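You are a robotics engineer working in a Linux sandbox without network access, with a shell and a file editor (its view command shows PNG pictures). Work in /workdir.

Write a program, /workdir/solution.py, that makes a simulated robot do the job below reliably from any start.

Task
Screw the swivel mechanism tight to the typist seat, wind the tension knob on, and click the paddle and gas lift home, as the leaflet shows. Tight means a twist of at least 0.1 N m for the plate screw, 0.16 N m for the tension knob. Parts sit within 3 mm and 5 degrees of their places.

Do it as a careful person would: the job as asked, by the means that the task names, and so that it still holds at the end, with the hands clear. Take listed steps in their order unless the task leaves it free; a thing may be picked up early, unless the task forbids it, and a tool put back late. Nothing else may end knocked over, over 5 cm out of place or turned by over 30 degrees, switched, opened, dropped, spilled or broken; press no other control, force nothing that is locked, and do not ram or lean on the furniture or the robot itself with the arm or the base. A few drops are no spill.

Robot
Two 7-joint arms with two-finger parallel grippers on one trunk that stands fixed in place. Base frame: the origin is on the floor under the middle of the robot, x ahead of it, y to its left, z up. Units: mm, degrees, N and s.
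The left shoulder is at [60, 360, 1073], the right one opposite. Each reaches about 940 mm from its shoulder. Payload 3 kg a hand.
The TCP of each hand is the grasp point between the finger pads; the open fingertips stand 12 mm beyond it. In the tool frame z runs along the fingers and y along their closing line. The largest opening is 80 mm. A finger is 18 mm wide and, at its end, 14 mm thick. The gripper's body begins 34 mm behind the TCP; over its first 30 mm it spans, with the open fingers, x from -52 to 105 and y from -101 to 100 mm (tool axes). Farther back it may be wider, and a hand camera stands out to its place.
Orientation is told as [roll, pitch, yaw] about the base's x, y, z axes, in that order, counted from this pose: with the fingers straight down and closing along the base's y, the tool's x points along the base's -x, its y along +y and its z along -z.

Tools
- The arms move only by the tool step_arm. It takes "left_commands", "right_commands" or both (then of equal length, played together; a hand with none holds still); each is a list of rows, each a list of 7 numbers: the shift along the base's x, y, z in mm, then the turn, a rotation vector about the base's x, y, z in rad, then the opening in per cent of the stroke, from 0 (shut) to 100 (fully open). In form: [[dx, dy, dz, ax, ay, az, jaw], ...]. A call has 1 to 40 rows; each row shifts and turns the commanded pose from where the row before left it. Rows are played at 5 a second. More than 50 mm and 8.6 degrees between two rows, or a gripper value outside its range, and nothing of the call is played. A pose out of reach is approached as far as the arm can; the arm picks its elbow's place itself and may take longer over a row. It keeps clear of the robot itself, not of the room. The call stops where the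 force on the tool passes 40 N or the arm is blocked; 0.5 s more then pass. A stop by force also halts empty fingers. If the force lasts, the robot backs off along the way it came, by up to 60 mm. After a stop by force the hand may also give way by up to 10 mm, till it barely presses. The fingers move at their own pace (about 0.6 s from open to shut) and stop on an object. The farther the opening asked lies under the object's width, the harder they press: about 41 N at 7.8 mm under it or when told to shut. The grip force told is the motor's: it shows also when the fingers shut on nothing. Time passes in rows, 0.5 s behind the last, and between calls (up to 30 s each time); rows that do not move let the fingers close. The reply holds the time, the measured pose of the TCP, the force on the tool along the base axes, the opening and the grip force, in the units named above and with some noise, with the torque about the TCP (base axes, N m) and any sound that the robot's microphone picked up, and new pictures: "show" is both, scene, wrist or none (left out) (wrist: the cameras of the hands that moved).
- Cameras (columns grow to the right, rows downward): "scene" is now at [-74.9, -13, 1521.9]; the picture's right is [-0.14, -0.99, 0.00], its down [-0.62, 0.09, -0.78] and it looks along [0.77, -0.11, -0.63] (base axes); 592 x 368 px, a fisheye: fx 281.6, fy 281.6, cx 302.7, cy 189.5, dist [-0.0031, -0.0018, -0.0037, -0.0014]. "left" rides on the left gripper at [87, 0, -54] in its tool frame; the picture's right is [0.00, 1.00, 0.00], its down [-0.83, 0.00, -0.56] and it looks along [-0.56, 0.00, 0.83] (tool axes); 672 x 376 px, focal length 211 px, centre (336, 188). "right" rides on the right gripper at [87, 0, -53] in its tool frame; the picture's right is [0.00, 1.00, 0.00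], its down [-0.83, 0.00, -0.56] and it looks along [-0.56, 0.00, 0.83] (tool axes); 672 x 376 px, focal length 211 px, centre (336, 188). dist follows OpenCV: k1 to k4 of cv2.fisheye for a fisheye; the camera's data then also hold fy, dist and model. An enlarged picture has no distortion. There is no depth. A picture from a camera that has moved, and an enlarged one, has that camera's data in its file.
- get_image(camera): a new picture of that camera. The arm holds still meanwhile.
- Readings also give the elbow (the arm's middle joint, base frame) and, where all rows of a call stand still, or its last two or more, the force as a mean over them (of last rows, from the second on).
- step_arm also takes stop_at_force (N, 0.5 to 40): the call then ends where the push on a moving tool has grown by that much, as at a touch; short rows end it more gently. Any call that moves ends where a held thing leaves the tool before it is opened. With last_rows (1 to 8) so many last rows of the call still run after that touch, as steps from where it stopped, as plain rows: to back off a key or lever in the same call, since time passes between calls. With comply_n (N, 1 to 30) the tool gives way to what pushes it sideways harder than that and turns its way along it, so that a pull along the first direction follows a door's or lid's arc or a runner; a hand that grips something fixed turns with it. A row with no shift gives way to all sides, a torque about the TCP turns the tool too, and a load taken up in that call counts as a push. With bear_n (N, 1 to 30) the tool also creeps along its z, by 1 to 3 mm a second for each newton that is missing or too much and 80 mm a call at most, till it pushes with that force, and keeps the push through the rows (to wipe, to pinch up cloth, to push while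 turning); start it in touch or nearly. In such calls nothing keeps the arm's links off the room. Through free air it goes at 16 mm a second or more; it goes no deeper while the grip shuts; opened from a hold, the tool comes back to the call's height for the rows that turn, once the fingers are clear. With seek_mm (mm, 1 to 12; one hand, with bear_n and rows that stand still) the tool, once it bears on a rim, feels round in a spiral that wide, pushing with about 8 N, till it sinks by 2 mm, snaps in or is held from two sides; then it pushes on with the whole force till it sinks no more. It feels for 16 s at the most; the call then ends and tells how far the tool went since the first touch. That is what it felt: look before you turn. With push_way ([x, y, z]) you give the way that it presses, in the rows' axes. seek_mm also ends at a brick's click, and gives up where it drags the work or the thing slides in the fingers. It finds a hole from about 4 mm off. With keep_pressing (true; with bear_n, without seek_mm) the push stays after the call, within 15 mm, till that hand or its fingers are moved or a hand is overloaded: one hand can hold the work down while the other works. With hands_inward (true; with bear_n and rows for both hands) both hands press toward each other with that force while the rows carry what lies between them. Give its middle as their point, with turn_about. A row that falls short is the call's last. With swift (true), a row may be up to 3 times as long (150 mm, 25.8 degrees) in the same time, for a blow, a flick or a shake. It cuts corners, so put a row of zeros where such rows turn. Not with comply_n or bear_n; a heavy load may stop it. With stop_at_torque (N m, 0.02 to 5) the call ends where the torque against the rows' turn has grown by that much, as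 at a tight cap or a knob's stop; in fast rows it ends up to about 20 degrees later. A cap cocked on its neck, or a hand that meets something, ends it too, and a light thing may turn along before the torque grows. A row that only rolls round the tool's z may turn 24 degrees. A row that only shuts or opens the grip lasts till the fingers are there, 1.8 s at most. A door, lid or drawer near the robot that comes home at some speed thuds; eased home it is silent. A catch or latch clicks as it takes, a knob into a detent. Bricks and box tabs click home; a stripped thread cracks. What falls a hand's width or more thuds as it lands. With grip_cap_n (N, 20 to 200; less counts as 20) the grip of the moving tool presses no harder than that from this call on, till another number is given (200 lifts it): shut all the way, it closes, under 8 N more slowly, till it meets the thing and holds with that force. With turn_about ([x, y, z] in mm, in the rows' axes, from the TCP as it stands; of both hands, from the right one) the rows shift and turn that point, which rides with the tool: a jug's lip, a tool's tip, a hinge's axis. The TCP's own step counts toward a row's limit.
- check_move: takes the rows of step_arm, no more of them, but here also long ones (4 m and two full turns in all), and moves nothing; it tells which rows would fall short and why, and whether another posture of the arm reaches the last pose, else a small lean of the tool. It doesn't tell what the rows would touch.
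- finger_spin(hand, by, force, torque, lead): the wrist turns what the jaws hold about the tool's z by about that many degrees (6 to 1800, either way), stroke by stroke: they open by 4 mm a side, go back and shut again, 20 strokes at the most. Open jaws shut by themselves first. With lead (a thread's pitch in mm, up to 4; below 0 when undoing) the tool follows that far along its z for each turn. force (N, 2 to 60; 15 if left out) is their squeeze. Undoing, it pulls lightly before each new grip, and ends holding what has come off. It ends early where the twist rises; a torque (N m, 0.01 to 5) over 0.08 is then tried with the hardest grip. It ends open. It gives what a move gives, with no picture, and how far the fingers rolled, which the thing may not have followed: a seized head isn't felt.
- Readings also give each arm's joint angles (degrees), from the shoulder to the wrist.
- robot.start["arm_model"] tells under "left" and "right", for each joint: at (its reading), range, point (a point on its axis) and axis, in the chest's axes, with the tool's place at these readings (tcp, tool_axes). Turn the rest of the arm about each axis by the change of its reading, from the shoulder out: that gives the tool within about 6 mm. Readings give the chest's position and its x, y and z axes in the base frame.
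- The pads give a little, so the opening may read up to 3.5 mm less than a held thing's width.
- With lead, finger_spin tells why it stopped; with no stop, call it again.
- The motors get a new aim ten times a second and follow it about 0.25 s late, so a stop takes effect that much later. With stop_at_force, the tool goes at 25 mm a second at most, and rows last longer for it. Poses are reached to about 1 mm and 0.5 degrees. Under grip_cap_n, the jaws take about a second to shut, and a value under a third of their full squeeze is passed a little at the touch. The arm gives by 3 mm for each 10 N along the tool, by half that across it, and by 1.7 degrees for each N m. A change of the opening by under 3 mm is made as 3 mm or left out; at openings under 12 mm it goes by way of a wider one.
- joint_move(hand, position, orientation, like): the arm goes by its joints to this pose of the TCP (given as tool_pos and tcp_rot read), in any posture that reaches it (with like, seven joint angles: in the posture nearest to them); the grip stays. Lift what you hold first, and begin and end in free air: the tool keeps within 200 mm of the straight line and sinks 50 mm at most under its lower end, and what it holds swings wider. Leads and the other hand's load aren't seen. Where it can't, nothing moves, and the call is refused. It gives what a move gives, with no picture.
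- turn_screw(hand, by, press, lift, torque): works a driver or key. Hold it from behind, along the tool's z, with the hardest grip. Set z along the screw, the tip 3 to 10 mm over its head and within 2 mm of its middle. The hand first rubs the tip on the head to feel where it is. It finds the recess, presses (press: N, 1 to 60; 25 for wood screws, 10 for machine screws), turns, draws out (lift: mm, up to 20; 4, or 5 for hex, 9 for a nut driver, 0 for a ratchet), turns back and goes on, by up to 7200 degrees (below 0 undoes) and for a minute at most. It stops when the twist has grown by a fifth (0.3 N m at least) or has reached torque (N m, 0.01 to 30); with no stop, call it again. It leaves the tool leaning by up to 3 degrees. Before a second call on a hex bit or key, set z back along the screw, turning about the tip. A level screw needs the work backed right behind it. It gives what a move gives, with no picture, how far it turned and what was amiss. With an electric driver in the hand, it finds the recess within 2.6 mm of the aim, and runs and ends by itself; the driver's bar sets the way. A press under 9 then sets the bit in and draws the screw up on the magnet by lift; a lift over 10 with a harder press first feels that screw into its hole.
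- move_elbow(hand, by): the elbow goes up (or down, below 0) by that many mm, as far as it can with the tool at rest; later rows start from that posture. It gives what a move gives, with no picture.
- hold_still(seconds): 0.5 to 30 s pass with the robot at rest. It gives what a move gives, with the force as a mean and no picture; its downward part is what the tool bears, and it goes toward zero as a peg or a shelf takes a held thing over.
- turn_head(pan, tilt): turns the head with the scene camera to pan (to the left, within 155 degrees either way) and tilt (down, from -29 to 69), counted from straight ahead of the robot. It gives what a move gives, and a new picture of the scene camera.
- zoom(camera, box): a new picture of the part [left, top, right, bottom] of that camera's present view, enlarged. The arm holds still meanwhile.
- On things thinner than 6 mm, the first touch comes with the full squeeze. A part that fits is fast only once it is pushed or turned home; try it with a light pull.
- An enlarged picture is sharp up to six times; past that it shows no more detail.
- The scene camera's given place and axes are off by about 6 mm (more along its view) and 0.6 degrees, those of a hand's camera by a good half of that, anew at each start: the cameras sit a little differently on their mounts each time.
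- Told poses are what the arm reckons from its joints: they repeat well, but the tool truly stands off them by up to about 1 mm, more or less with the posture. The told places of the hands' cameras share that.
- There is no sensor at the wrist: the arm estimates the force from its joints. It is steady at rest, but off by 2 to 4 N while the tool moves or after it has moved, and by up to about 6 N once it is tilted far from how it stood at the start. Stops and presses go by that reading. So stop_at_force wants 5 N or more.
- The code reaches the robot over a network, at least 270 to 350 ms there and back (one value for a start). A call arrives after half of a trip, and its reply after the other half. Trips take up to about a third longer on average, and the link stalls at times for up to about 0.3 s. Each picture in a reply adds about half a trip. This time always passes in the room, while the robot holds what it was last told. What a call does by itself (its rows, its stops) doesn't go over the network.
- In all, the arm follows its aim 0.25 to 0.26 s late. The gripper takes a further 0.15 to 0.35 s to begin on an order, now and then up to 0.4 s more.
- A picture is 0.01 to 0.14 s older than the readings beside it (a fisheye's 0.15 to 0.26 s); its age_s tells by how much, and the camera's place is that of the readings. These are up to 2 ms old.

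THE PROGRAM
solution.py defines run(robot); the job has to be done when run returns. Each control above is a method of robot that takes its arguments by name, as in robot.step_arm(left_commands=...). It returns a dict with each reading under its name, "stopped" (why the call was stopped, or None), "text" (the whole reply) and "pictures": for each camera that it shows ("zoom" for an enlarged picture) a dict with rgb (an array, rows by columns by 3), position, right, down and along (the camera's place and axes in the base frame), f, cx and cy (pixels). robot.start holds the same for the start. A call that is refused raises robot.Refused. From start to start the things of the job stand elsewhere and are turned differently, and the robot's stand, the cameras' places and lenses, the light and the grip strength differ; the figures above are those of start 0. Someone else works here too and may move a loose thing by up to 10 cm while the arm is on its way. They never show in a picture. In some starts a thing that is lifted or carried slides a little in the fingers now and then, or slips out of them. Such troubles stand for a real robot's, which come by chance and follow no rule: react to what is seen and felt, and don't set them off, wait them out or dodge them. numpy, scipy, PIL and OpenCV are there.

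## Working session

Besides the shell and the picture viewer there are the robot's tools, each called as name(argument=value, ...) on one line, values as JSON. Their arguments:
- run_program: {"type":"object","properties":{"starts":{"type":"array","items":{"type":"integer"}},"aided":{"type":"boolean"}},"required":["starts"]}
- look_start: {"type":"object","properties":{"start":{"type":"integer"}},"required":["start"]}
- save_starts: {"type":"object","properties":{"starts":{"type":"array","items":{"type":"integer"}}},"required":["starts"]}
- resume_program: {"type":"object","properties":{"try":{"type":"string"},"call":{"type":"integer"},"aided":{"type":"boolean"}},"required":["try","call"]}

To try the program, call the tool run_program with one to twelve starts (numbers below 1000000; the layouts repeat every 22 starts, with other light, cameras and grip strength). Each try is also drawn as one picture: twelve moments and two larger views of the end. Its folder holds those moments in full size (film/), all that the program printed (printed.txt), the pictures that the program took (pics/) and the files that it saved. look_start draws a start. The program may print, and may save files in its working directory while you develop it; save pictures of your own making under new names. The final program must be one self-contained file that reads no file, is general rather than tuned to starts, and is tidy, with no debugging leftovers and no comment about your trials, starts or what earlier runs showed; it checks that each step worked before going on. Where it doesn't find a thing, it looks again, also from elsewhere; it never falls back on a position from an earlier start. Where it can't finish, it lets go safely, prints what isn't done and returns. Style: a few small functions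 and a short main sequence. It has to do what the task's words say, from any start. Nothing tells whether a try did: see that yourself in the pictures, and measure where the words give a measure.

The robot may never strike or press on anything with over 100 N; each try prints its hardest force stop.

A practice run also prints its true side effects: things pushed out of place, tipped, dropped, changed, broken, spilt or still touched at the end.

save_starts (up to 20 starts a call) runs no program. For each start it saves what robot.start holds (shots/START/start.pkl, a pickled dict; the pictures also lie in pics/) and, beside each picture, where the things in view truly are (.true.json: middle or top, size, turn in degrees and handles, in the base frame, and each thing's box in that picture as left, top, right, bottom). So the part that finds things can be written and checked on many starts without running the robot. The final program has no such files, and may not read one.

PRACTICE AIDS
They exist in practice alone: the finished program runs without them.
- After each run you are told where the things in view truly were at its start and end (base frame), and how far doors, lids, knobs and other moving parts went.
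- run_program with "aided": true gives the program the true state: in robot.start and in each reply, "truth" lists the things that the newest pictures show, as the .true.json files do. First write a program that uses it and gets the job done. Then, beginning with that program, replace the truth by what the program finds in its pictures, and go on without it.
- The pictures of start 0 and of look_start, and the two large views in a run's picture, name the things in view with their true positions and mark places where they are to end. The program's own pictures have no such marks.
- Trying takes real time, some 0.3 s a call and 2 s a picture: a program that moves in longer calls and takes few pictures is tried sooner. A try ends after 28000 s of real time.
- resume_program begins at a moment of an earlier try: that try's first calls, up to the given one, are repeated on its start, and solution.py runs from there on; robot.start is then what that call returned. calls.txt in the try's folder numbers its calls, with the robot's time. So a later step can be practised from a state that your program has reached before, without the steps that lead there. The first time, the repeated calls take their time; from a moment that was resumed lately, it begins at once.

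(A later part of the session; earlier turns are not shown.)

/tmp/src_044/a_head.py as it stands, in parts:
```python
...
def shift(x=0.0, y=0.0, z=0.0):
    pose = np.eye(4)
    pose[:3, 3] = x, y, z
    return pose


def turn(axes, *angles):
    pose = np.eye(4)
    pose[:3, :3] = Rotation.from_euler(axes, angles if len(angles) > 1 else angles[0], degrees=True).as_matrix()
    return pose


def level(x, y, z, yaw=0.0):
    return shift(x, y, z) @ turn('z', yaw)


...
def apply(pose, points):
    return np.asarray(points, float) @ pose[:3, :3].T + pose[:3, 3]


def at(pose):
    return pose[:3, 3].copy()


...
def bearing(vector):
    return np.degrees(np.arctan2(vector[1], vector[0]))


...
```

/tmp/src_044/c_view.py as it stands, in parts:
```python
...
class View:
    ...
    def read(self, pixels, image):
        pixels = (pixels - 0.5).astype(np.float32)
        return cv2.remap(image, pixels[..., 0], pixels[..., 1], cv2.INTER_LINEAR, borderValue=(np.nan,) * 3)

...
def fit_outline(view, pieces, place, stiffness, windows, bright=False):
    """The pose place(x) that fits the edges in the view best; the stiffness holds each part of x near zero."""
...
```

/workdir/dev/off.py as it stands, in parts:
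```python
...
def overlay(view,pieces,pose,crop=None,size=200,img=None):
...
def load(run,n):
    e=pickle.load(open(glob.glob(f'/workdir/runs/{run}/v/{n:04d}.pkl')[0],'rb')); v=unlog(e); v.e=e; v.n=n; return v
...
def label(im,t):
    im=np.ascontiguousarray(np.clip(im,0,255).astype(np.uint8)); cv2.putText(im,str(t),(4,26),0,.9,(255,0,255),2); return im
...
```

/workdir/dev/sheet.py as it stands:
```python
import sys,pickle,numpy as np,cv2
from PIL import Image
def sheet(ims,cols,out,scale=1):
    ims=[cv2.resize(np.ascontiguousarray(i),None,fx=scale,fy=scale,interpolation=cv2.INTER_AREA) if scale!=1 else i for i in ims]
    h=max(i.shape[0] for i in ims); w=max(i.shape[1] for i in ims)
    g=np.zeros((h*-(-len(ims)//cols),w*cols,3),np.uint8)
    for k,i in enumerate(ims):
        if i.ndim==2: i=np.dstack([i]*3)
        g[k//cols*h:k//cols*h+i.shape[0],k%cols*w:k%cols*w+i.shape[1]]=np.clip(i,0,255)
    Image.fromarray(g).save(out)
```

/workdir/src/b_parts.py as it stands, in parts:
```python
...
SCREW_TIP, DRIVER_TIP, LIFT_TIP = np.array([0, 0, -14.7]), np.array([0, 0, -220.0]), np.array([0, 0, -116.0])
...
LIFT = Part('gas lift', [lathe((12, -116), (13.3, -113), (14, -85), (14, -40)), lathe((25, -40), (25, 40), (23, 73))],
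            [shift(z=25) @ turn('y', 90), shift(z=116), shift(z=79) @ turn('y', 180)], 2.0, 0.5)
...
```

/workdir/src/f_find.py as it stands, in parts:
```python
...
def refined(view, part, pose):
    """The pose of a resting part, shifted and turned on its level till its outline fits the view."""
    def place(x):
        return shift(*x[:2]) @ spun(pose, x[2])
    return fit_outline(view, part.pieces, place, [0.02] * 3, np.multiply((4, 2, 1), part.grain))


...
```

```bash
cd /workdir && cat src/j_finish.py src/k_main.py dev/hooks.py dev/build.sh dev/full.py dev/ed.py
```

```text
def bring_over(scene, thing, place, goals, grips, mark):
    """Bring a thing over the pin at a place, whose end looks like the mark; gives the arm and its pose as they meet."""
    arm, goal = fetch(scene, thing, goals, grips)
    end = sight(scene, arm, goal @ inverse(arm.held), mark, place)
    return arm, shift(*end - at(goal)) @ goal @ inverse(arm.held)


def touch_top(scene, thing):
    """Lay shut fingers on the top of a fitted part; gives the arm and how much higher than expected it is."""
    top = apply(thing.pose, np.vstack(thing.part.pieces).max(0) * UP)
    arm, solids = scene.nearer(top), scene.solids(thing)
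    arm.opening = 0
    for lean, yaw in product((0, 10, 20, 30), (180, 135, 225)):
        hand = hand_at(top, arm.outward(top) + yaw, lean) @ shift(z=-FINGERTIP)
        if free(solids, arm, hand) and arm.reaches(shift(z=20) @ hand):
            travel(scene, arm, shift(z=20) @ hand)
            if arm.feel(shift(z=-15) @ hand):
                return arm, arm.pose[2, 3] - hand[2, 3]
            break
    thing.fitted = False
    raise Trouble(f'the {thing.part.name} was not felt in its place')


def upright_grips(thing, floor):
    return [grip for grip in grips_from_above(thing, floor) if (thing.pose @ grip.pose)[2, 2] < -0.999]


def wind_knob(scene):
    """Set the knob on the stud, spin it till the twist rises, and feel that it has gone down."""
    knob = scene.knob
    find_seat(scene, scene.nearer(at(scene.seat)))
    stud = scene.mechanism.pose @ shift(*STUD)
    if not knob.fitted:
        arm, hand = bring_over(scene, knob, stud, turns_at(stud), upright_grips, circle(3))
        mate(arm, hand, (0, 0, 0), 1.5, 15, (5,))
        arm.load = None
        for _ in range(7):
            knob.fitted = 'torque asked' in arm.use('finger_spin', by=1800, force=15, torque=0.3, lead=1.25)['text']
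            if knob.fitted:
                break
        else:
            arm.load = knob
            raise Trouble('the knob did not catch its thread')
        knob.pose = stud @ shift(z=-KNOB_TRAVEL)
        let_go(arm, 58)
    arm, high = touch_top(scene, knob)
    let_go(arm, 0)
    if high > 5:
        raise Trouble('the knob is tight before it is down')


def press_home(scene, thing):
    """Press on the top of a part, harder and harder, till it snaps home."""
    arm, _ = touch_top(scene, thing)
    for force in (15, 22, 30):
        if not scene.heard('snap', 'click'):
            arm.bear(force)
    if not scene.heard('snap', 'click'):
        arm.feel(shift(z=-6) @ arm.aim, force=15, step=0.3)
    else:
        arm.ease()
    let_go(arm, 0)
    if not scene.heard('snap', 'click'):
        raise Trouble(f'the {thing.part.name} did not click home')


def side_grips(paddle, floor):
    return [grip for grip in grips_from_above(paddle, floor) if abs(grip.pose[0, 1]) > 0.9]


def fit_paddle(scene):
    paddle = scene.paddle
    find_seat(scene, scene.nearer(at(scene.seat)))
    if not paddle.fitted:
        tab = scene.mechanism.pose @ shift(*TAB)
        arm, hand = bring_over(scene, paddle, tab, [(tab @ turn('z', -90), 0)], side_grips, TAB_END)
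        mate(arm, hand, (0, 0, 0), 5, 25, (4,))
        arm.bear(10)
        arm.ease()
        if not 11 < hand[2, 3] - arm.pose[2, 3] < 23:
            raise Trouble('the paddle did not go on its tab')
        let_go(arm, 34)
        paddle.fitted = True
    press_home(scene, paddle)


def fit_lift(scene):
    if not scene.lift.fitted:
        find_seat(scene, scene.right)
        sink_lift(scene, apply(scene.mechanism.pose, SOCKET))
        scene.lift.fitted = True
    press_home(scene, scene.lift)


# ---------------------------------------------------------------- the main sequence

def recover(scene):
    """After trouble: note what has slipped out of a hand, put back what it still holds, and draw it back."""
    for arm in scene.arms:
        arm.aim = arm.pose
        if arm.load and arm.grip(0) < 2:
            arm.load.pose = shift(*scene.floor(arm, at(arm.pose @ arm.held))) @ arm.load.part.rests[0]
            arm.load = None
        if arm.load:
            arm.move(arm.drawn_in(shift(z=30) @ arm.aim), step=6)
            return_driver(scene) if arm.load is scene.driver else put(scene, arm, arm.load.pose)
        elif length(at(arm.pose) - at(arm.home)) > 20:
            arm.grip(min(arm.width + 10, STROKE) if arm.width > 2 else 0)
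            arm.move(arm.drawn_in(backed(arm.aim, 30)), step=6)


def attempt(scene, step):
    """Do a step, beginning it anew after trouble; tells whether it came out right."""
    scene.sounds.clear()
    for count in range(6):
        try:
            scene.retrying = count > 0
            if scene.retrying:
                recover(scene)
            step(scene)
            return True
        except Exception as trouble:
            print(f'{step.__name__}: {trouble}')
    return False


def stand_clear(scene):
    """Lower what a hand may still hold till it rests, let it go, and park both hands."""
    for arm in scene.arms:
        if arm.load:
            arm.feel(shift(z=-300) @ arm.aim, step=4)
            let_go(arm, min(arm.width + 14, STROKE))
        park(scene, arm)


STEPS = [('find the parts', survey), ('lay the screws ready', lay_screws), ('draw the seat near', bring_seat_near),
         ('set the mechanism on the seat', place_mechanism), ('stand the screws in their holes', set_screws),
         ('drive the screws tight', drive_screws), ('wind the tension knob on', wind_knob),
         ('click the paddle home', fit_paddle), ('click the gas lift home', fit_lift)]


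def run(robot):
    scene, steps = Scene(robot), list(STEPS)
    while steps and attempt(scene, steps[0][1]):
        steps.pop(0)
    if steps:
        attempt(scene, recover)
    attempt(scene, stand_clear)
    print('Not done: ' + '; '.join(words for words, _ in steps) if steps else 'The seat is assembled.')


# ======== dev hooks
import pickle, os, sys, time, traceback
from PIL import Image
np.set_printoptions(precision=1, suppress=True, linewidth=220)
TRUE={}; SHOTS=[0]; VERBOSE=[1]
def say(*a):
    if VERBOSE[0]: print(*a,flush=True)
LIMIT=[3000]
class Enough(BaseException): pass
class Proxy:
    def __init__(s,robot,n=0): s.robot,s.n,s.start,s.Refused,s.truth=robot,n,robot.start,robot.Refused,[]
    def __getattr__(s,name):
        f=getattr(s.robot,name)
        def g(**k):
            s.n+=1; r=f(**k); s.last=r
            if r.get('clock',0)>LIMIT[0]: raise Enough
            if name in('zoom','get_image','turn_head'): s.truth=r.get('truth',[])
            extra=' | '.join(l for l in r['text'].split('\n') if l.startswith(('heard','stopped','fingers','strokes','sank','seek','went')))
            if (r.get('stopped') and 'as much as was asked' not in r['stopped']) or 'heard' in extra or name=='finger_spin' or 'seek_mm' in k: say(f'   #{s.n} {name} >',brief(r))
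            return r
        return g
def brief(r):
    return ' | '.join(l for l in r['text'].split('\n') if not l.startswith(('left_','right_','chest','head','clock','left joints','right joints','stops so','truth')))[:330]
_shoot=Arm.shoot
def shoot(self,point,half):
    v=_shoot(self,point,half); v.truth=self.robot.truth; v.n=self.robot.n
    os.makedirs('v',exist_ok=True)
    pickle.dump(dict(rgb=v.rgb.astype(np.uint8),f=v.f,centre=v.centre,told=v.told,pose=v.pose,point=point,half=half,tcp=self.pose,held=self.held,width=self.width,side=self.side,bench=self.bench,truth=v.truth,by=[f.name for f in traceback.extract_stack()[-5:-1]]),open(f'v/{v.n:04d}.pkl','wb'))
    return v
Arm.shoot=shoot
def draw(view,name,pieces=None,pose=None,marks=()):
    im=view.rgb.astype(np.uint8).copy()
    if pieces is not None:
        for u in view.project(apply(pose,outline(view,pieces,pose,5)[0])): cv2.circle(im,(int(u[0]),int(u[1])),0,(255,0,255),-1)
    for m in marks:
        u=view.project(m); cv2.drawMarker(im,(int(u[0]),int(u[1])),(0,255,0),cv2.MARKER_CROSS,9)
    Image.fromarray(im).save(f'd{view.n:04d}_{name}.png')
def true(scene,name,near=None,cam=None):
    if cam: scene.robot.get_image(camera=cam)
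    T=[t for t in scene.robot.truth if name in t['name']]
    if near is not None: T=sorted(T,key=lambda t:length(np.array(t['centre'])-near))[:1]
    return [(t['centre'],t.get('yaw'),t.get('tilt')) for t in T]
def pp(pose): return 'None' if pose is None else f'{at(pose)} y{yaw_of(pose):.1f}'
def show(a,tag=''):
    r=a.readings; h=a.side
    say(tag,'#',a.robot.n,r['clock'],r[h+'_tool_pos'],r[h+'_tcp_rot'],'F',r[h+'_contact_force'],'w',a.width,'q',[int(q) for q in r[h+'_joint angles']])
PARTS={p.name:p for p in (MECHANISM,SCREW,KNOB,PADDLE,LIFT,DRIVER)}
def allthings(scene): return [scene.mechanism,scene.knob,scene.paddle,scene.lift,scene.driver,*scene.screws]
def checkpoint(scene,name):
    T=allthings(scene)
    S=dict(n=scene.robot.n,scene={k:v for k,v in vars(scene).items() if isinstance(v,(np.ndarray,int,float,set))},things=[{k:v for k,v in vars(t).items() if k!='part'} for t in T],
           arms=[dict({k:v for k,v in vars(a).items() if k not in('robot','readings','load','sounds')},load=T.index(a.load) if a.load else None) for a in scene.arms],readings={k:v for k,v in scene.left.readings.items() if k not in('pictures','truth')})
    pickle.dump(S,open(f'ck_{name}.pkl','wb')); say('CHECKPOINT',name,'call',S['n'],'clock',scene.left.readings['clock'])
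def restore(robot,path):
    S=pickle.load(open(path,'rb')); p=Proxy(robot,S['n']); p.start=S['readings']; scene=Scene(p); vars(scene).update(S['scene']); T=allthings(scene)
    for t,d in zip(T,S['things']): vars(t).update(d)
    for a,d in zip(scene.arms,S['arms']): vars(a).update(d); a.load=None if d['load'] is None else T[d['load']]
    return scene
def wrapf(name,after):
    f=globals()[name]
    def g(*a,**k):
        r=f(*a,**k); after(r,*a,**k); return r
    globals()[name]=g
wrapf('overview',lambda r,s:say('overview',pp(s.seat),at(s.station)))
wrapf('calibrate',lambda r,s,a:say('calibrate',a.side,at(a.mount),Rotation.from_matrix(a.mount[:3,:3]).as_rotvec(degrees=True).round(2).tolist(),pp(s.seat),true(s,'seat')))
wrapf('find_driver',lambda r,s:say('driver',at(s.station),true(s,'electric')))
wrapf('matches',lambda r,s,a,v,t,near,reach:VERBOSE[0]>1 and say('  matches',v.n,t.part.name,near[:2].round(),[(round(float(c),2),*at(p)[:2].round().tolist()) for c,p in r[:3]]))
wrapf('carry',lambda r,s,a,t,g:say(' carried',r,a.side,t.part.name,'#',s.robot.n))
wrapf('inspect',lambda r,s,a,t,p,*k:say(' inspect',s.robot.n,t.part.name,r,pp(t.pose) if r else p,true(s,t.part.name,p)))
wrapf('sink_lift',lambda r,s,m:say(' sunk',at(s.lift.pose),true(s,'lift',cam='right')))
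wrapf('drag_lift',lambda r,s,a:say(' dragged',at(s.lift.pose),bearing(s.lift.pose[:3,2]),true(s,'lift',cam='right')))
wrapf('take',lambda r,s,a,t,g:(say(' take',a.side,t.part.name,pp(t.pose),'lean',a.split(a.pose)[0][:2].round(),'cost',round(g.cost,1),'w',a.width,'#',s.robot.n)))
wrapf('move_both',lambda r,s,*a,**k:r and say('  both',r,at(s.left.pose),s.left.force,at(s.right.pose),s.right.force))
wrapf('find_seat',lambda r,s,a:say('seat',a.side,pp(s.seat),true(s,'seat')))
wrapf('misfit',lambda r,s,a:say('  misfit',round(r,2),(at(s.mechanism.pose)-at(s.seat))[:2],round(yaw_of(s.mechanism.pose)-yaw_of(s.seat),2),true(s,'mechanism')))
wrapf('drive',lambda r,s,t,*a:say('  driven #',s.robot.n,t.fast,round(t.pose[2,3]-s.right.bench-58,1)))

def wrapm(name,after):
    f=getattr(Arm,name)
    def g(self,*a,**k):
        r=f(self,*a,**k); after(r,self,*a,**k); return r
    setattr(Arm,name,g)
def caller(): return traceback.extract_stack()[-4].name
wrapm('feel',lambda r,a,goal,**k:(VERBOSE[0]>1 or caller() not in ('close_on','put')) and say('   feel',caller(),'#',a.robot.n,r,at(a.pose)-at(goal),a.force))
wrapm('bear',lambda r,a,f,**k:caller() not in ('ease','drive') and say('   bear',caller(),f,at(a.pose),a.force))
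wrapf('head_in',lambda r,v,p,kn,st:say('   head',v.n,None if r is None else (at(inverse(p)@r),np.degrees((inverse(p)@r)[:2,2]))))
wrapf('shape_in',lambda r,v,part,p,reach:(part is BIT or (r is None and part.sure!=0.55) or reach==8) and say('   shape',part.name,v.n,None if r is None else r-at(p),[round(float(m[0]),2) for m in match_shape(v,part,[p],reach)[:2]]))
wrapf('touch_top',lambda r,s,t:say('  top',t.part.name,r[0].side,round(r[1],1),true(s,t.part.name,cam=r[0].side)))
wrapf('peer',lambda r,s,a,k:say('  peer',k,a.side,'#',s.robot.n,r[0],None if r[1] is None else (r[1]-apply(s.mechanism.pose,HOLES[k]))[:2],None if r[2] is None else (r[2]-r[1])[:2]))
_mate=mate
def mate(arm,hand,*a):
    try: _mate(arm,hand,*a)
    finally: say('  mate',arm.load.part.name,'#',arm.robot.n,at(arm.pose)-at(hand))
wrapf('recover',lambda r,s:say(' RECOVERED #',s.robot.n))
def logged(step):
    def g(scene):
        try: step(scene)
        except Exception as e:
            say('TROUBLE #',scene.robot.n,' < '.join(f.name for f in traceback.extract_tb(e.__traceback__)[::-1] if f.name!='g'))
            if not isinstance(e,Trouble): traceback.print_exc()
            raise
        checkpoint(scene,step.__name__)
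    g.__name__=step.__name__; return g
STEPS=[(w,logged(f)) for w,f in STEPS]
_run,_Scene=run,Scene
def guarded(robot):
    try: _run(robot)
    except Enough: say('DEV TIME LIMIT')
def run(robot): guarded(Proxy(robot))
def here(robot,*paths):
    for p in paths:
        S=pickle.load(open('/workdir/runs/'+p,'rb'))
        if abs(S['readings']['clock']-robot.start['clock'])<0.2: return p
def resume(robot,path,first=None):
    """go on after the checkpoint's step"""
    global Scene,STEPS
    scene=restore(robot,'/workdir/runs/'+path); names=[f.__name__ for _,f in STEPS]
    STEPS=STEPS[names.index(first) if first else names.index(path.split('ck_')[1][:-4])+1:]
    Scene=lambda r:scene
    guarded(robot)
#!/bin/bash
# dev/build.sh experiment.py  -> solution.py for practice; without argument the plain program
cd /workdir
if [ -z "$1" ]; then cat src/*.py > solution.py; else cat src/*.py dev/hooks.py "$@" > solution.py; fi
python3 -m py_compile solution.py

def sub(f,a,b,n=1):
    f='/workdir/'+f; s=open(f).read(); assert s.count(a)>=1,(f,a); open(f,'w').write(s.replace(a,b,n))
def redef(f,name,new):
    """replace a top-level function"""
    import re
    f='/workdir/'+f; s=open(f).read(); m=re.search(r'^def '+name+r'\(.*?(?=^\S|\Z)',s,re.S|re.M); assert m,name
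    tail='\n\n' if m.end()<len(s) else ''
    open(f,'w').write(s[:m.start()]+(new.strip('\n')+'\n'+tail if new.strip() else '')+s[m.end():])
```

View /workdir/my/a.png

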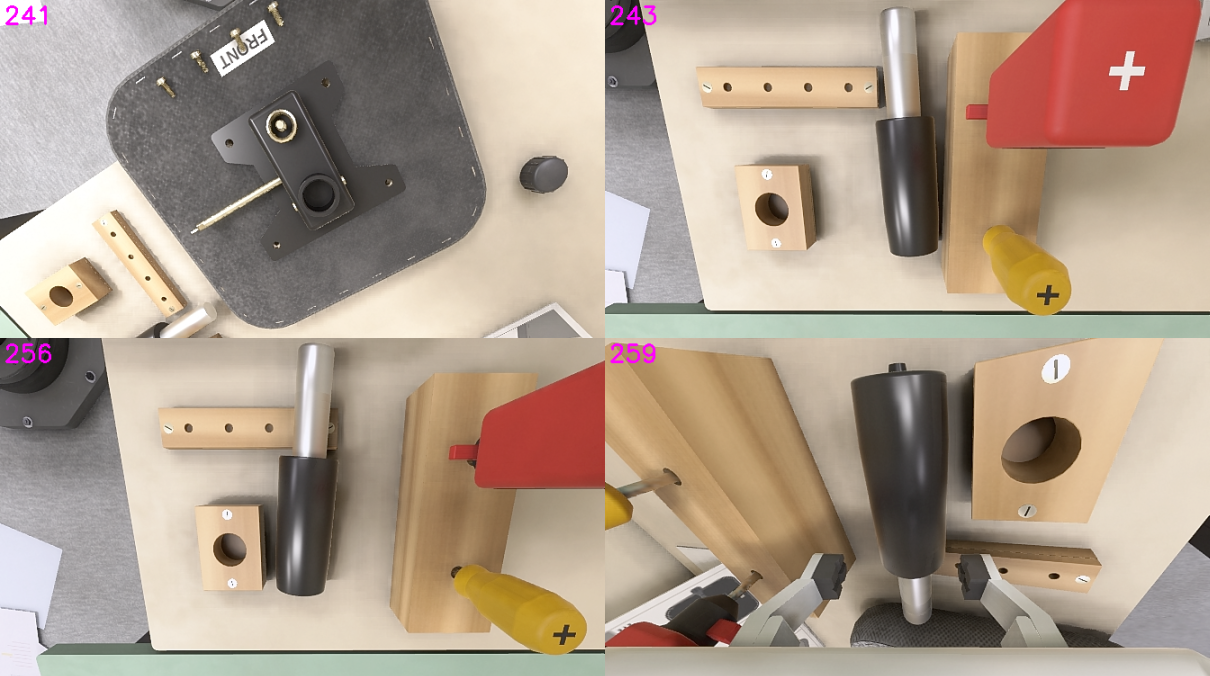

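```bash
cd /workdir && cat dev/e20.py; cat runs/047_start0/printed.txt | cut -c1-400; ls runs/047_start0 runs/047_start0/film; cat dev/see.py; nproc; free -g
```

```text
def stuck(robot,path):
    scene=restore(robot,'/workdir/runs/'+path); arm=scene.right; arm.readings.update(robot.start); arm.opening=arm.width if arm.width<30 else 0
    for a in scene.arms: a.aim=a.pose
    say(robot.start['text'][:900])
    def q(tag): show(arm,tag); say('     elbow',arm.readings['right_elbow'])
    q('at')
    say(scene.robot.check_move(**arm.commands(arm.path(arm.aim,shift(z=30)@arm.aim,10)))['text'][:900])
    r=arm.play(arm.path(arm.aim,shift(z=30)@arm.aim,10)); say(brief(r)); q('up')
    for by in (60,-120):
        try: say(brief(arm.use('move_elbow',by=by))); q(f'elbow {by}')
        except Exception as e: say('ERR',e)
        say(scene.robot.check_move(**arm.commands(arm.path(arm.aim,shift(z=30)@arm.aim,10)))['text'][:500])
    r=arm.play(arm.path(arm.aim,shift(z=30)@arm.aim,10)); say(brief(r)); q('up')
    try: say(brief(arm.use('joint_move',position=[350,-450,1150],orientation=[0,0,0],like=[0,-20,0,140,0,60,0]))); q('joint')
    except Exception as e: say('ERR',e)
def driving(robot):
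    scene=restore(robot,'/workdir/runs/044_start11/ck_set_screws.pkl'); scene.retrying=False; arm=scene.right
    wrapm('bear',lambda r,a,f,**k:say('      bear',f,at(a.pose),a.force,a.readings['right_torque']))
    find_seat(scene,arm); take_driver(scene)
    for screw,forces in zip(scene.screws,[(9,9,9,9,9,12,12,15,15,18,18),(13,)*8,(17,)*8,(9, 9, 12, 12, 15, 15, 18, 18)]):
        drive(scene,screw,forces); say('   true',true(scene,'plate screw',at(screw.pose),cam='right'),true(scene,'seat'))
    return_driver(scene); say(true(scene,'electric',cam='right'))
    for _ in range(2):
        take_driver(scene); drive(scene,scene.screws[0]); return_driver(scene); say(true(scene,'electric',cam='right'))
def run(robot):
    c=robot.start['clock']; say('clock',c)
    if abs(c-862.6)<1: stuck(robot,'044_start1/ck_place_mechanism.pkl')
    elif abs(c-1028.5)<1: stuck(robot,'044_start9/ck_set_screws.pkl')
    elif abs(c-1051.1)<1: driving(robot)
    else:
        scene=restore(robot,'/workdir/runs/044_start0/ck_place_mechanism.pkl'); scene.retrying=False
        fit_lift(scene)
clock 604.0
 inspect 241 mechanism True [683.7 -83.4 795.5] y-90.3 [([683.0, -110.0, 825.0], -91.0, 0)]
seat right [683.6 -83.3 795.5] y-90.8 [([683.0, -86.0, 767.0], -91.0, 0)]
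 inspect 243 gas lift True [ 788.5 -398.9  765.5] y-85.4 [([786.0, -383.0, 765.0], 2.0, 91)]
 carried False right gas lift # 243
 dragged [ 731.7 -398.2  773.6] -95.49999999999999 [([735.0, -382.0, 768.0], -14.0, 93)]
 inspect 256 gas lift True [ 737.9 -399.1  765.5] y-99.2 [([735.0, -382.0, 768.0], -14.0, 93)]
 take right gas lift [ 734.4 -399.9  765.5] y-94.7 lean [ -1. -16.] cost 12.5 w 48.8 # 263
   feel mate # 268 True [-0.3  0.1 14. ] [-2.5  1.6 -4.8]
   #269 step_arm > the right tool went since the first touch: [1.4, -4.8, -0.5]
   bear mate 8 [708.  -85.1 959. ] [3.5 3.2 2.9]
  mate gas lift # 270 [ 0.3 -5.4 -0.4]
Traceback (most recent call last):
  File "solution.py", line 1820, in run
    fit_lift(scene)
    ~~~~~~~~^^^^^^^
  File "solution.py", line 1607, in fit_lift
    sink_lift(scene, apply(scene.mechanism.pose, SOCKET))
    ~~~~~~~~~^^^^^^^^^^^^^^^^^^^^^^^^^^^^^^^^^^^^^^^^^^^^
  File "solution.py", line 1730, in g
    r=f(*a,**k); after(r,*a,**k); return r
  File "solution.py", line 1136, in sink_lift
    mate(arm, hand, LIFT_TIP, 9, 14, (8,))
    ~~~~^^^^^^^^^^^^^^^^^^^^^^^^^^^^^^^^^^
  File "solution.py", line 1760, in mate
    try: _mate(arm,hand,*a)
         ~~~~~^^^^^^^^^^^^^
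  File "solution.py", line 1040, in mate
    raise Trouble(f'the {arm.load.part.name} did not go into its place')
<run_path>.Trouble: the gas lift did not go into its place
runs/047_start0:
calls.txt
film
film.png
pics
printed.txt
solution.py
v

runs/047_start0/film:
00_0s.png
01_30s.png
02_59s.png
03_98s.png
04_134s.png
05_171s.png
06_219s.png
07_279s.png
08_356s.png
09_476s.png
10_597s.png
11_722s.png
exec(open('/workdir/dev/off.py').read())
run,cols,scale=sys.argv[1],int(sys.argv[2]),float(sys.argv[3])
V=[load(run,int(n)) for n in sys.argv[4:]] or views(run)
sheet([label(bright(v.rgb,.8),v.n) for v in V],cols,'/workdir/my/a.png',scale)
2
               total        used        free      shared  buff/cache   available
Mem:               3           0           3           0           0           3
Swap:              0           0           0
```

```bash
cd /workdir && cat dev/off.py; head -c 1500 runs/047_start0/calls.txt; echo; tail -n 12 runs/047_start0/calls.txt | cut -c1-300; ls runs | tail -n 30
```

```text
# offline helpers: loads the sources
import sys,glob,pickle; sys.path.insert(0,'/workdir/dev')
for f in sorted(glob.glob('/workdir/src/*.py')): exec(compile(open(f).read(),f,'exec'))
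from sheet import sheet
np.set_printoptions(precision=2, suppress=True, linewidth=200)
def unlog(e):
    v=View.__new__(View); v.rgb=e['rgb'].astype(np.float32); v.f=e['f']; v.centre=e['centre']; v.told=e['told']; v.pose=e['pose']; return v
def overlay(view,pieces,pose,crop=None,size=200,img=None):
    im=(view.rgb if img is None else np.dstack([img]*3) if img.ndim==2 else img).clip(0,255).astype(np.uint8)
    u=view.project(apply(pose,outline(view,pieces,pose,3)[0]))
    if crop:
        c=view.project(at(pose)); s=size/(2*crop*view.f/length(at(pose)-at(view.pose)))
        im=cv2.warpAffine(im,np.array([[s,0,size/2-s*(c[0]-.5)],[0,s,size/2-s*(c[1]-.5)]]),(size,size),flags=cv2.INTER_CUBIC); u=(u-c)*s+size/2+.5
    else: im=im.copy()
    for p in u: cv2.circle(im,(int(p[0]),int(p[1])),0,(255,0,255),-1)
    return im
def load(run,n):
    e=pickle.load(open(glob.glob(f'/workdir/runs/{run}/v/{n:04d}.pkl')[0],'rb')); v=unlog(e); v.e=e; v.n=n; return v
def views(run):
    return [load(run,int(f[-8:-4])) for f in sorted(glob.glob(f'/workdir/runs/{run}/v/*.pkl'))]
def label(im,t):
    im=np.ascontiguousarray(np.clip(im,0,255).astype(np.uint8)); cv2.putText(im,str(t),(4,26),0,.9,(255,0,255),2); return im
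def bright(im,g=.65): return 255*(np.clip(im,0,255)/255.)**g
1 3.7 s step_arm
2 6.0 s step_arm
3 7.4 s turn_head
4 7.9 s zoom
5 16.3 s step_arm
6 16.6 s zoom
7 22.0 s step_arm
8 22.3 s zoom
9 30.4 s step_arm
10 30.8 s zoom
11 33.0 s step_arm
12 33.3 s zoom
13 38.2 s step_arm
14 38.6 s zoom
15 43.4 s step_arm
16 43.8 s zoom
17 49.3 s step_arm
18 52.9 s step_arm
19 54.1 s step_arm
20 58.8 s step_arm
21 59.2 s zoom
22 62.6 s step_arm
23 63.0 s zoom
24 69.0 s step_arm
25 69.4 s zoom
26 73.0 s step_arm
27 73.4 s zoom
28 76.9 s step_arm
29 77.3 s zoom
30 84.2 s step_arm
31 84.6 s zoom
32 92.6 s step_arm
33 98.3 s step_arm
34 98.6 s zoom
35 104.0 s step_arm
36 104.3 s zoom
37 112.4 s step_arm
38 112.8 s zoom
39 114.8 s step_arm
40 115.2 s zoom
41 120.0 s step_arm
42 120.4 s zoom
43 125.2 s step_arm
44 125.6 s zoom
45 133.7 s step_arm
46 136.8 s step_arm
47 137.9 s step_arm
48 143.8 s step_arm
49 144.1 s zoom
50 147.4 s step_arm
51 147.8 s zoom
52 151.9 s step_arm
53 152.2 s zoom
54 155.8 s step_arm
55 156.1 s zoom
56 161.3 s step_arm
57 161.7 s zoom
58 165.4 s step_arm
59 165.7 s zoom
60 171.2 s step_arm
61 171.6 s zoom
62 175.0 s step_arm
63 175.3 s zoom
64 179.6 s step_arm
65 179.9 s zoom
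66 185.1 s step_arm
67 185.5 s zoom
68 189.9 s step_arm
69 190.2 s zoom
70 195.5 s step_arm
71 195.8 s zoom
72 201.9 s step_arm
73 202.2 s zoom
74 203.7 s check_move
75 207.9 s step_arm
76 208.2 s zoom
77 211.5 s step_arm
78 214.1 s step_arm
79 216.0 s step_arm
80 217.1 s step_arm
81 219.2 s step_arm
82 222.8 s step_arm
83 225.5 s step_arm
84 226.8 s step_
259 680.5 s zoom
260 684.0 s step_arm
261 686.0 s step_arm
262 687.1 s step_arm
263 689.2 s step_arm
264 694.7 s step_arm
265 697.0 s step_arm
266 698.2 s step_arm
267 699.5 s step_arm
268 702.3 s step_arm
269 719.8 s step_arm
270 722.2 s step_arm
031_start5
032_start5
033_start5
034_start5
035_start5
036_start5
037_start5
038_start5
039_start5
040_start5
041_start5
042_start0
042_start1
042_start2
042_start3
043_start3
044_start0
044_start1
044_start10
044_start11
044_start2
044_start4
044_start5
044_start6
044_start7
044_start8
044_start9
045_start1
046_start11
047_start0
```

```bash
cd /workdir && cat > /tmp/t1.py <<'E'
import pickle,glob
for f in sorted(glob.glob('runs/0*/v/*.pkl')):
    try: d=pickle.load(open(f,'rb'))
    except Exception as e: continue
    L=[t for t in d.get('truth',[]) if 'lift' in t['name']]
    if L and 'take' in d.get('by',[]) and abs(d['half']-126.6)<3: print(f,d['by'],round(d['half'],1),L[0]['centre'],L[0].get('yaw'),L[0].get('tilt'))
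E
python3 /tmp/t1.py; grep -h -i "mate gas\|take .* gas" runs/0*/printed.txt | cut -c1-200
```

```text
runs/028_start5/v/0145.pkl ['g', 'sink_lift', 'pick', 'take'] 126.6 [547.0, -404.0, 765.0] 89.0 91
runs/029_start5/v/0145.pkl ['g', 'sink_lift', 'pick', 'take'] 126.6 [547.0, -404.0, 765.0] 89.0 91
runs/030_start5/v/0145.pkl ['g', 'sink_lift', 'pick', 'take'] 126.6 [547.0, -404.0, 765.0] 89.0 91
runs/041_start5/v/0558.pkl ['sink_lift', 'pick', 'g', 'take'] 126.6 [616.0, -335.0, 841.0] 129.0 0
runs/042_start3/v/0695.pkl ['sink_lift', 'pick', 'g', 'take'] 126.6 [718.0, -408.0, 837.0] -176.0 0
runs/042_start3/v/0704.pkl ['sink_lift', 'pick', 'g', 'take'] 126.6 [718.0, -408.0, 837.0] -176.0 0
runs/044_start5/v/0534.pkl ['sink_lift', 'pick', 'g', 'take'] 126.6 [616.0, -335.0, 841.0] 128.0 0
runs/047_start0/v/0259.pkl ['fetch', 'pick', 'g', 'take'] 126.6 [735.0, -382.0, 768.0] -14.0 93
 take right gas lift [ 620.8 -334.6  856.2] y-8.1 lean [-0.  0.] cost 0.0 w 46.3 # 562
 take right gas lift [ 717.9 -410.   855.7] y-1.7 lean [0. 0.] cost 0.0 w 46.2 # 708
 take right gas lift [ 534.1 -401.7  765. ] y170.3 lean [ 0. -0.] cost 0.0 w 48.2 # 161
  mate gas lift # 165 [  0.   -1.4 -13.8]
 take right gas lift [ 621.5 -334.8  856. ] y-8.0 lean [-0.  0.] cost 0.0 w 46.3 # 538
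  mate gas lift # 543 [  1.3   0.5 -14.8]
 take right gas lift [ 734.4 -399.9  765.5] y-94.7 lean [ -1. -16.] cost 12.5 w 48.8 # 263
  mate gas lift # 270 [ 0.3 -5.4 -0.4]
```

```bash
cd /workdir && cat > dev/x20.py <<'E'
exec(open('/workdir/dev/off.py').read())
ims=[]
for run,n,p in (('047_start0',259,level(737.9,-399.1,765.5,-99.2)@turn('y',90)),('047_start0',256,level(737.9,-399.1,765.5,-99.2)@turn('y',90)),('047_start0',243,level(788.5,-398.9,765.5,-85.4)@turn('y',90)),('028_start5',145,level(534.1,-401.7,765.,170.3)@turn('y',90))):
    v=load(run,n); print([t for t in v.e['truth'] if 'lift' in t['name']])
    for st in (0.02,0.1):
        def place(x): return p@shift(*x[:3])@turn('xy',*x[3:])
        q=fit_outline(v,LIFT.pieces,place,[st]*5,(8,4,2,1))
        print(n,st,'origin',at(q),'centre',apply(q,[0,0,-18.5]),'tip',apply(q,LIFT_TIP),'bearing',round(bearing(q[:3,2]),1),'tilt',round(np.degrees(np.arccos(q[2,2])),1))
    r=refined(v,LIFT,p); print('   refined',at(r),bearing(r[:3,2]))
    ims.append(label(overlay(v,LIFT.pieces,q),n))
sheet(ims,2,'/workdir/my/a.png',1.2)
E
python3 dev/x20.py
```

```text
[{'name': 'short gas lift', 'centre': [735.0, -382.0, 768.0], 'size': [50.0, 50.0, 195.0], 'yaw': -14.0, 'tilt': 93, 'foot_top_z': [731.0, 805.0]}]
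259 0.02 origin [ 733.91 -398.74  767.55] centre [ 735.08 -380.32  768.81] tip [ 741.2  -283.24  775.44] bearing -93.6 tilt 93.9
259 0.1 origin [ 733.91 -398.73  767.57] centre [ 735.05 -380.31  768.81] tip [ 741.09 -283.21  775.32] bearing -93.6 tilt 93.8
   refined [ 734.6  -399.88  765.5 ] -95.0125208924411
[{'name': 'short gas lift', 'centre': [735.0, -382.0, 768.0], 'size': [50.0, 50.0, 195.0], 'yaw': -14.0, 'tilt': 93, 'foot_top_z': [731.0, 805.0]}]
256 0.02 origin [ 734.89 -397.93  768.04] centre [ 736.15 -379.49  768.9 ] tip [ 742.79 -282.32  773.45] bearing -93.9 tilt 92.7
256 0.1 origin [ 734.84 -397.91  767.95] centre [ 736.1  -379.48  768.82] tip [ 742.76 -282.32  773.45] bearing -93.9 tilt 92.7
   refined [ 734.87 -398.16  765.5 ] -94.09242417728198
[{'name': 'short gas lift', 'centre': [786.0, -383.0, 765.0], 'size': [50.0, 50.0, 195.0], 'yaw': 2.0, 'tilt': 91, 'foot_top_z': [731.0, 799.0]}]
243 0.02 origin [ 788.47 -398.85  765.54] centre [ 786.99 -380.41  765.66] tip [ 779.2  -283.22  766.29] bearing -85.4 tilt 90.4
243 0.1 origin [ 788.57 -398.86  765.74] centre [ 787.08 -380.42  765.84] tip [ 779.26 -283.24  766.36] bearing -85.4 tilt 90.3
   refined [ 788.5  -398.85  765.5 ] -85.37607511550738
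[{'name': 'short gas lift', 'centre': [547.0, -404.0, 765.0], 'size': [50.0, 50.0, 195.0], 'yaw': 89.0, 'tilt': 91, 'foot_top_z': [734.0, 795.0]}]
145 0.02 origin [ 532.81 -401.58  762.86] centre [ 551.02 -404.77  763.51] tip [ 646.99 -421.6   766.95] bearing 170.1 tilt 92.0
145 0.1 origin [ 532.74 -401.45  762.4 ] centre [ 550.95 -404.63  763.14] tip [ 646.92 -421.38  767.08] bearing 170.1 tilt 92.3
   refined [ 534.39 -401.99  765.  ] 170.1724803514156
```

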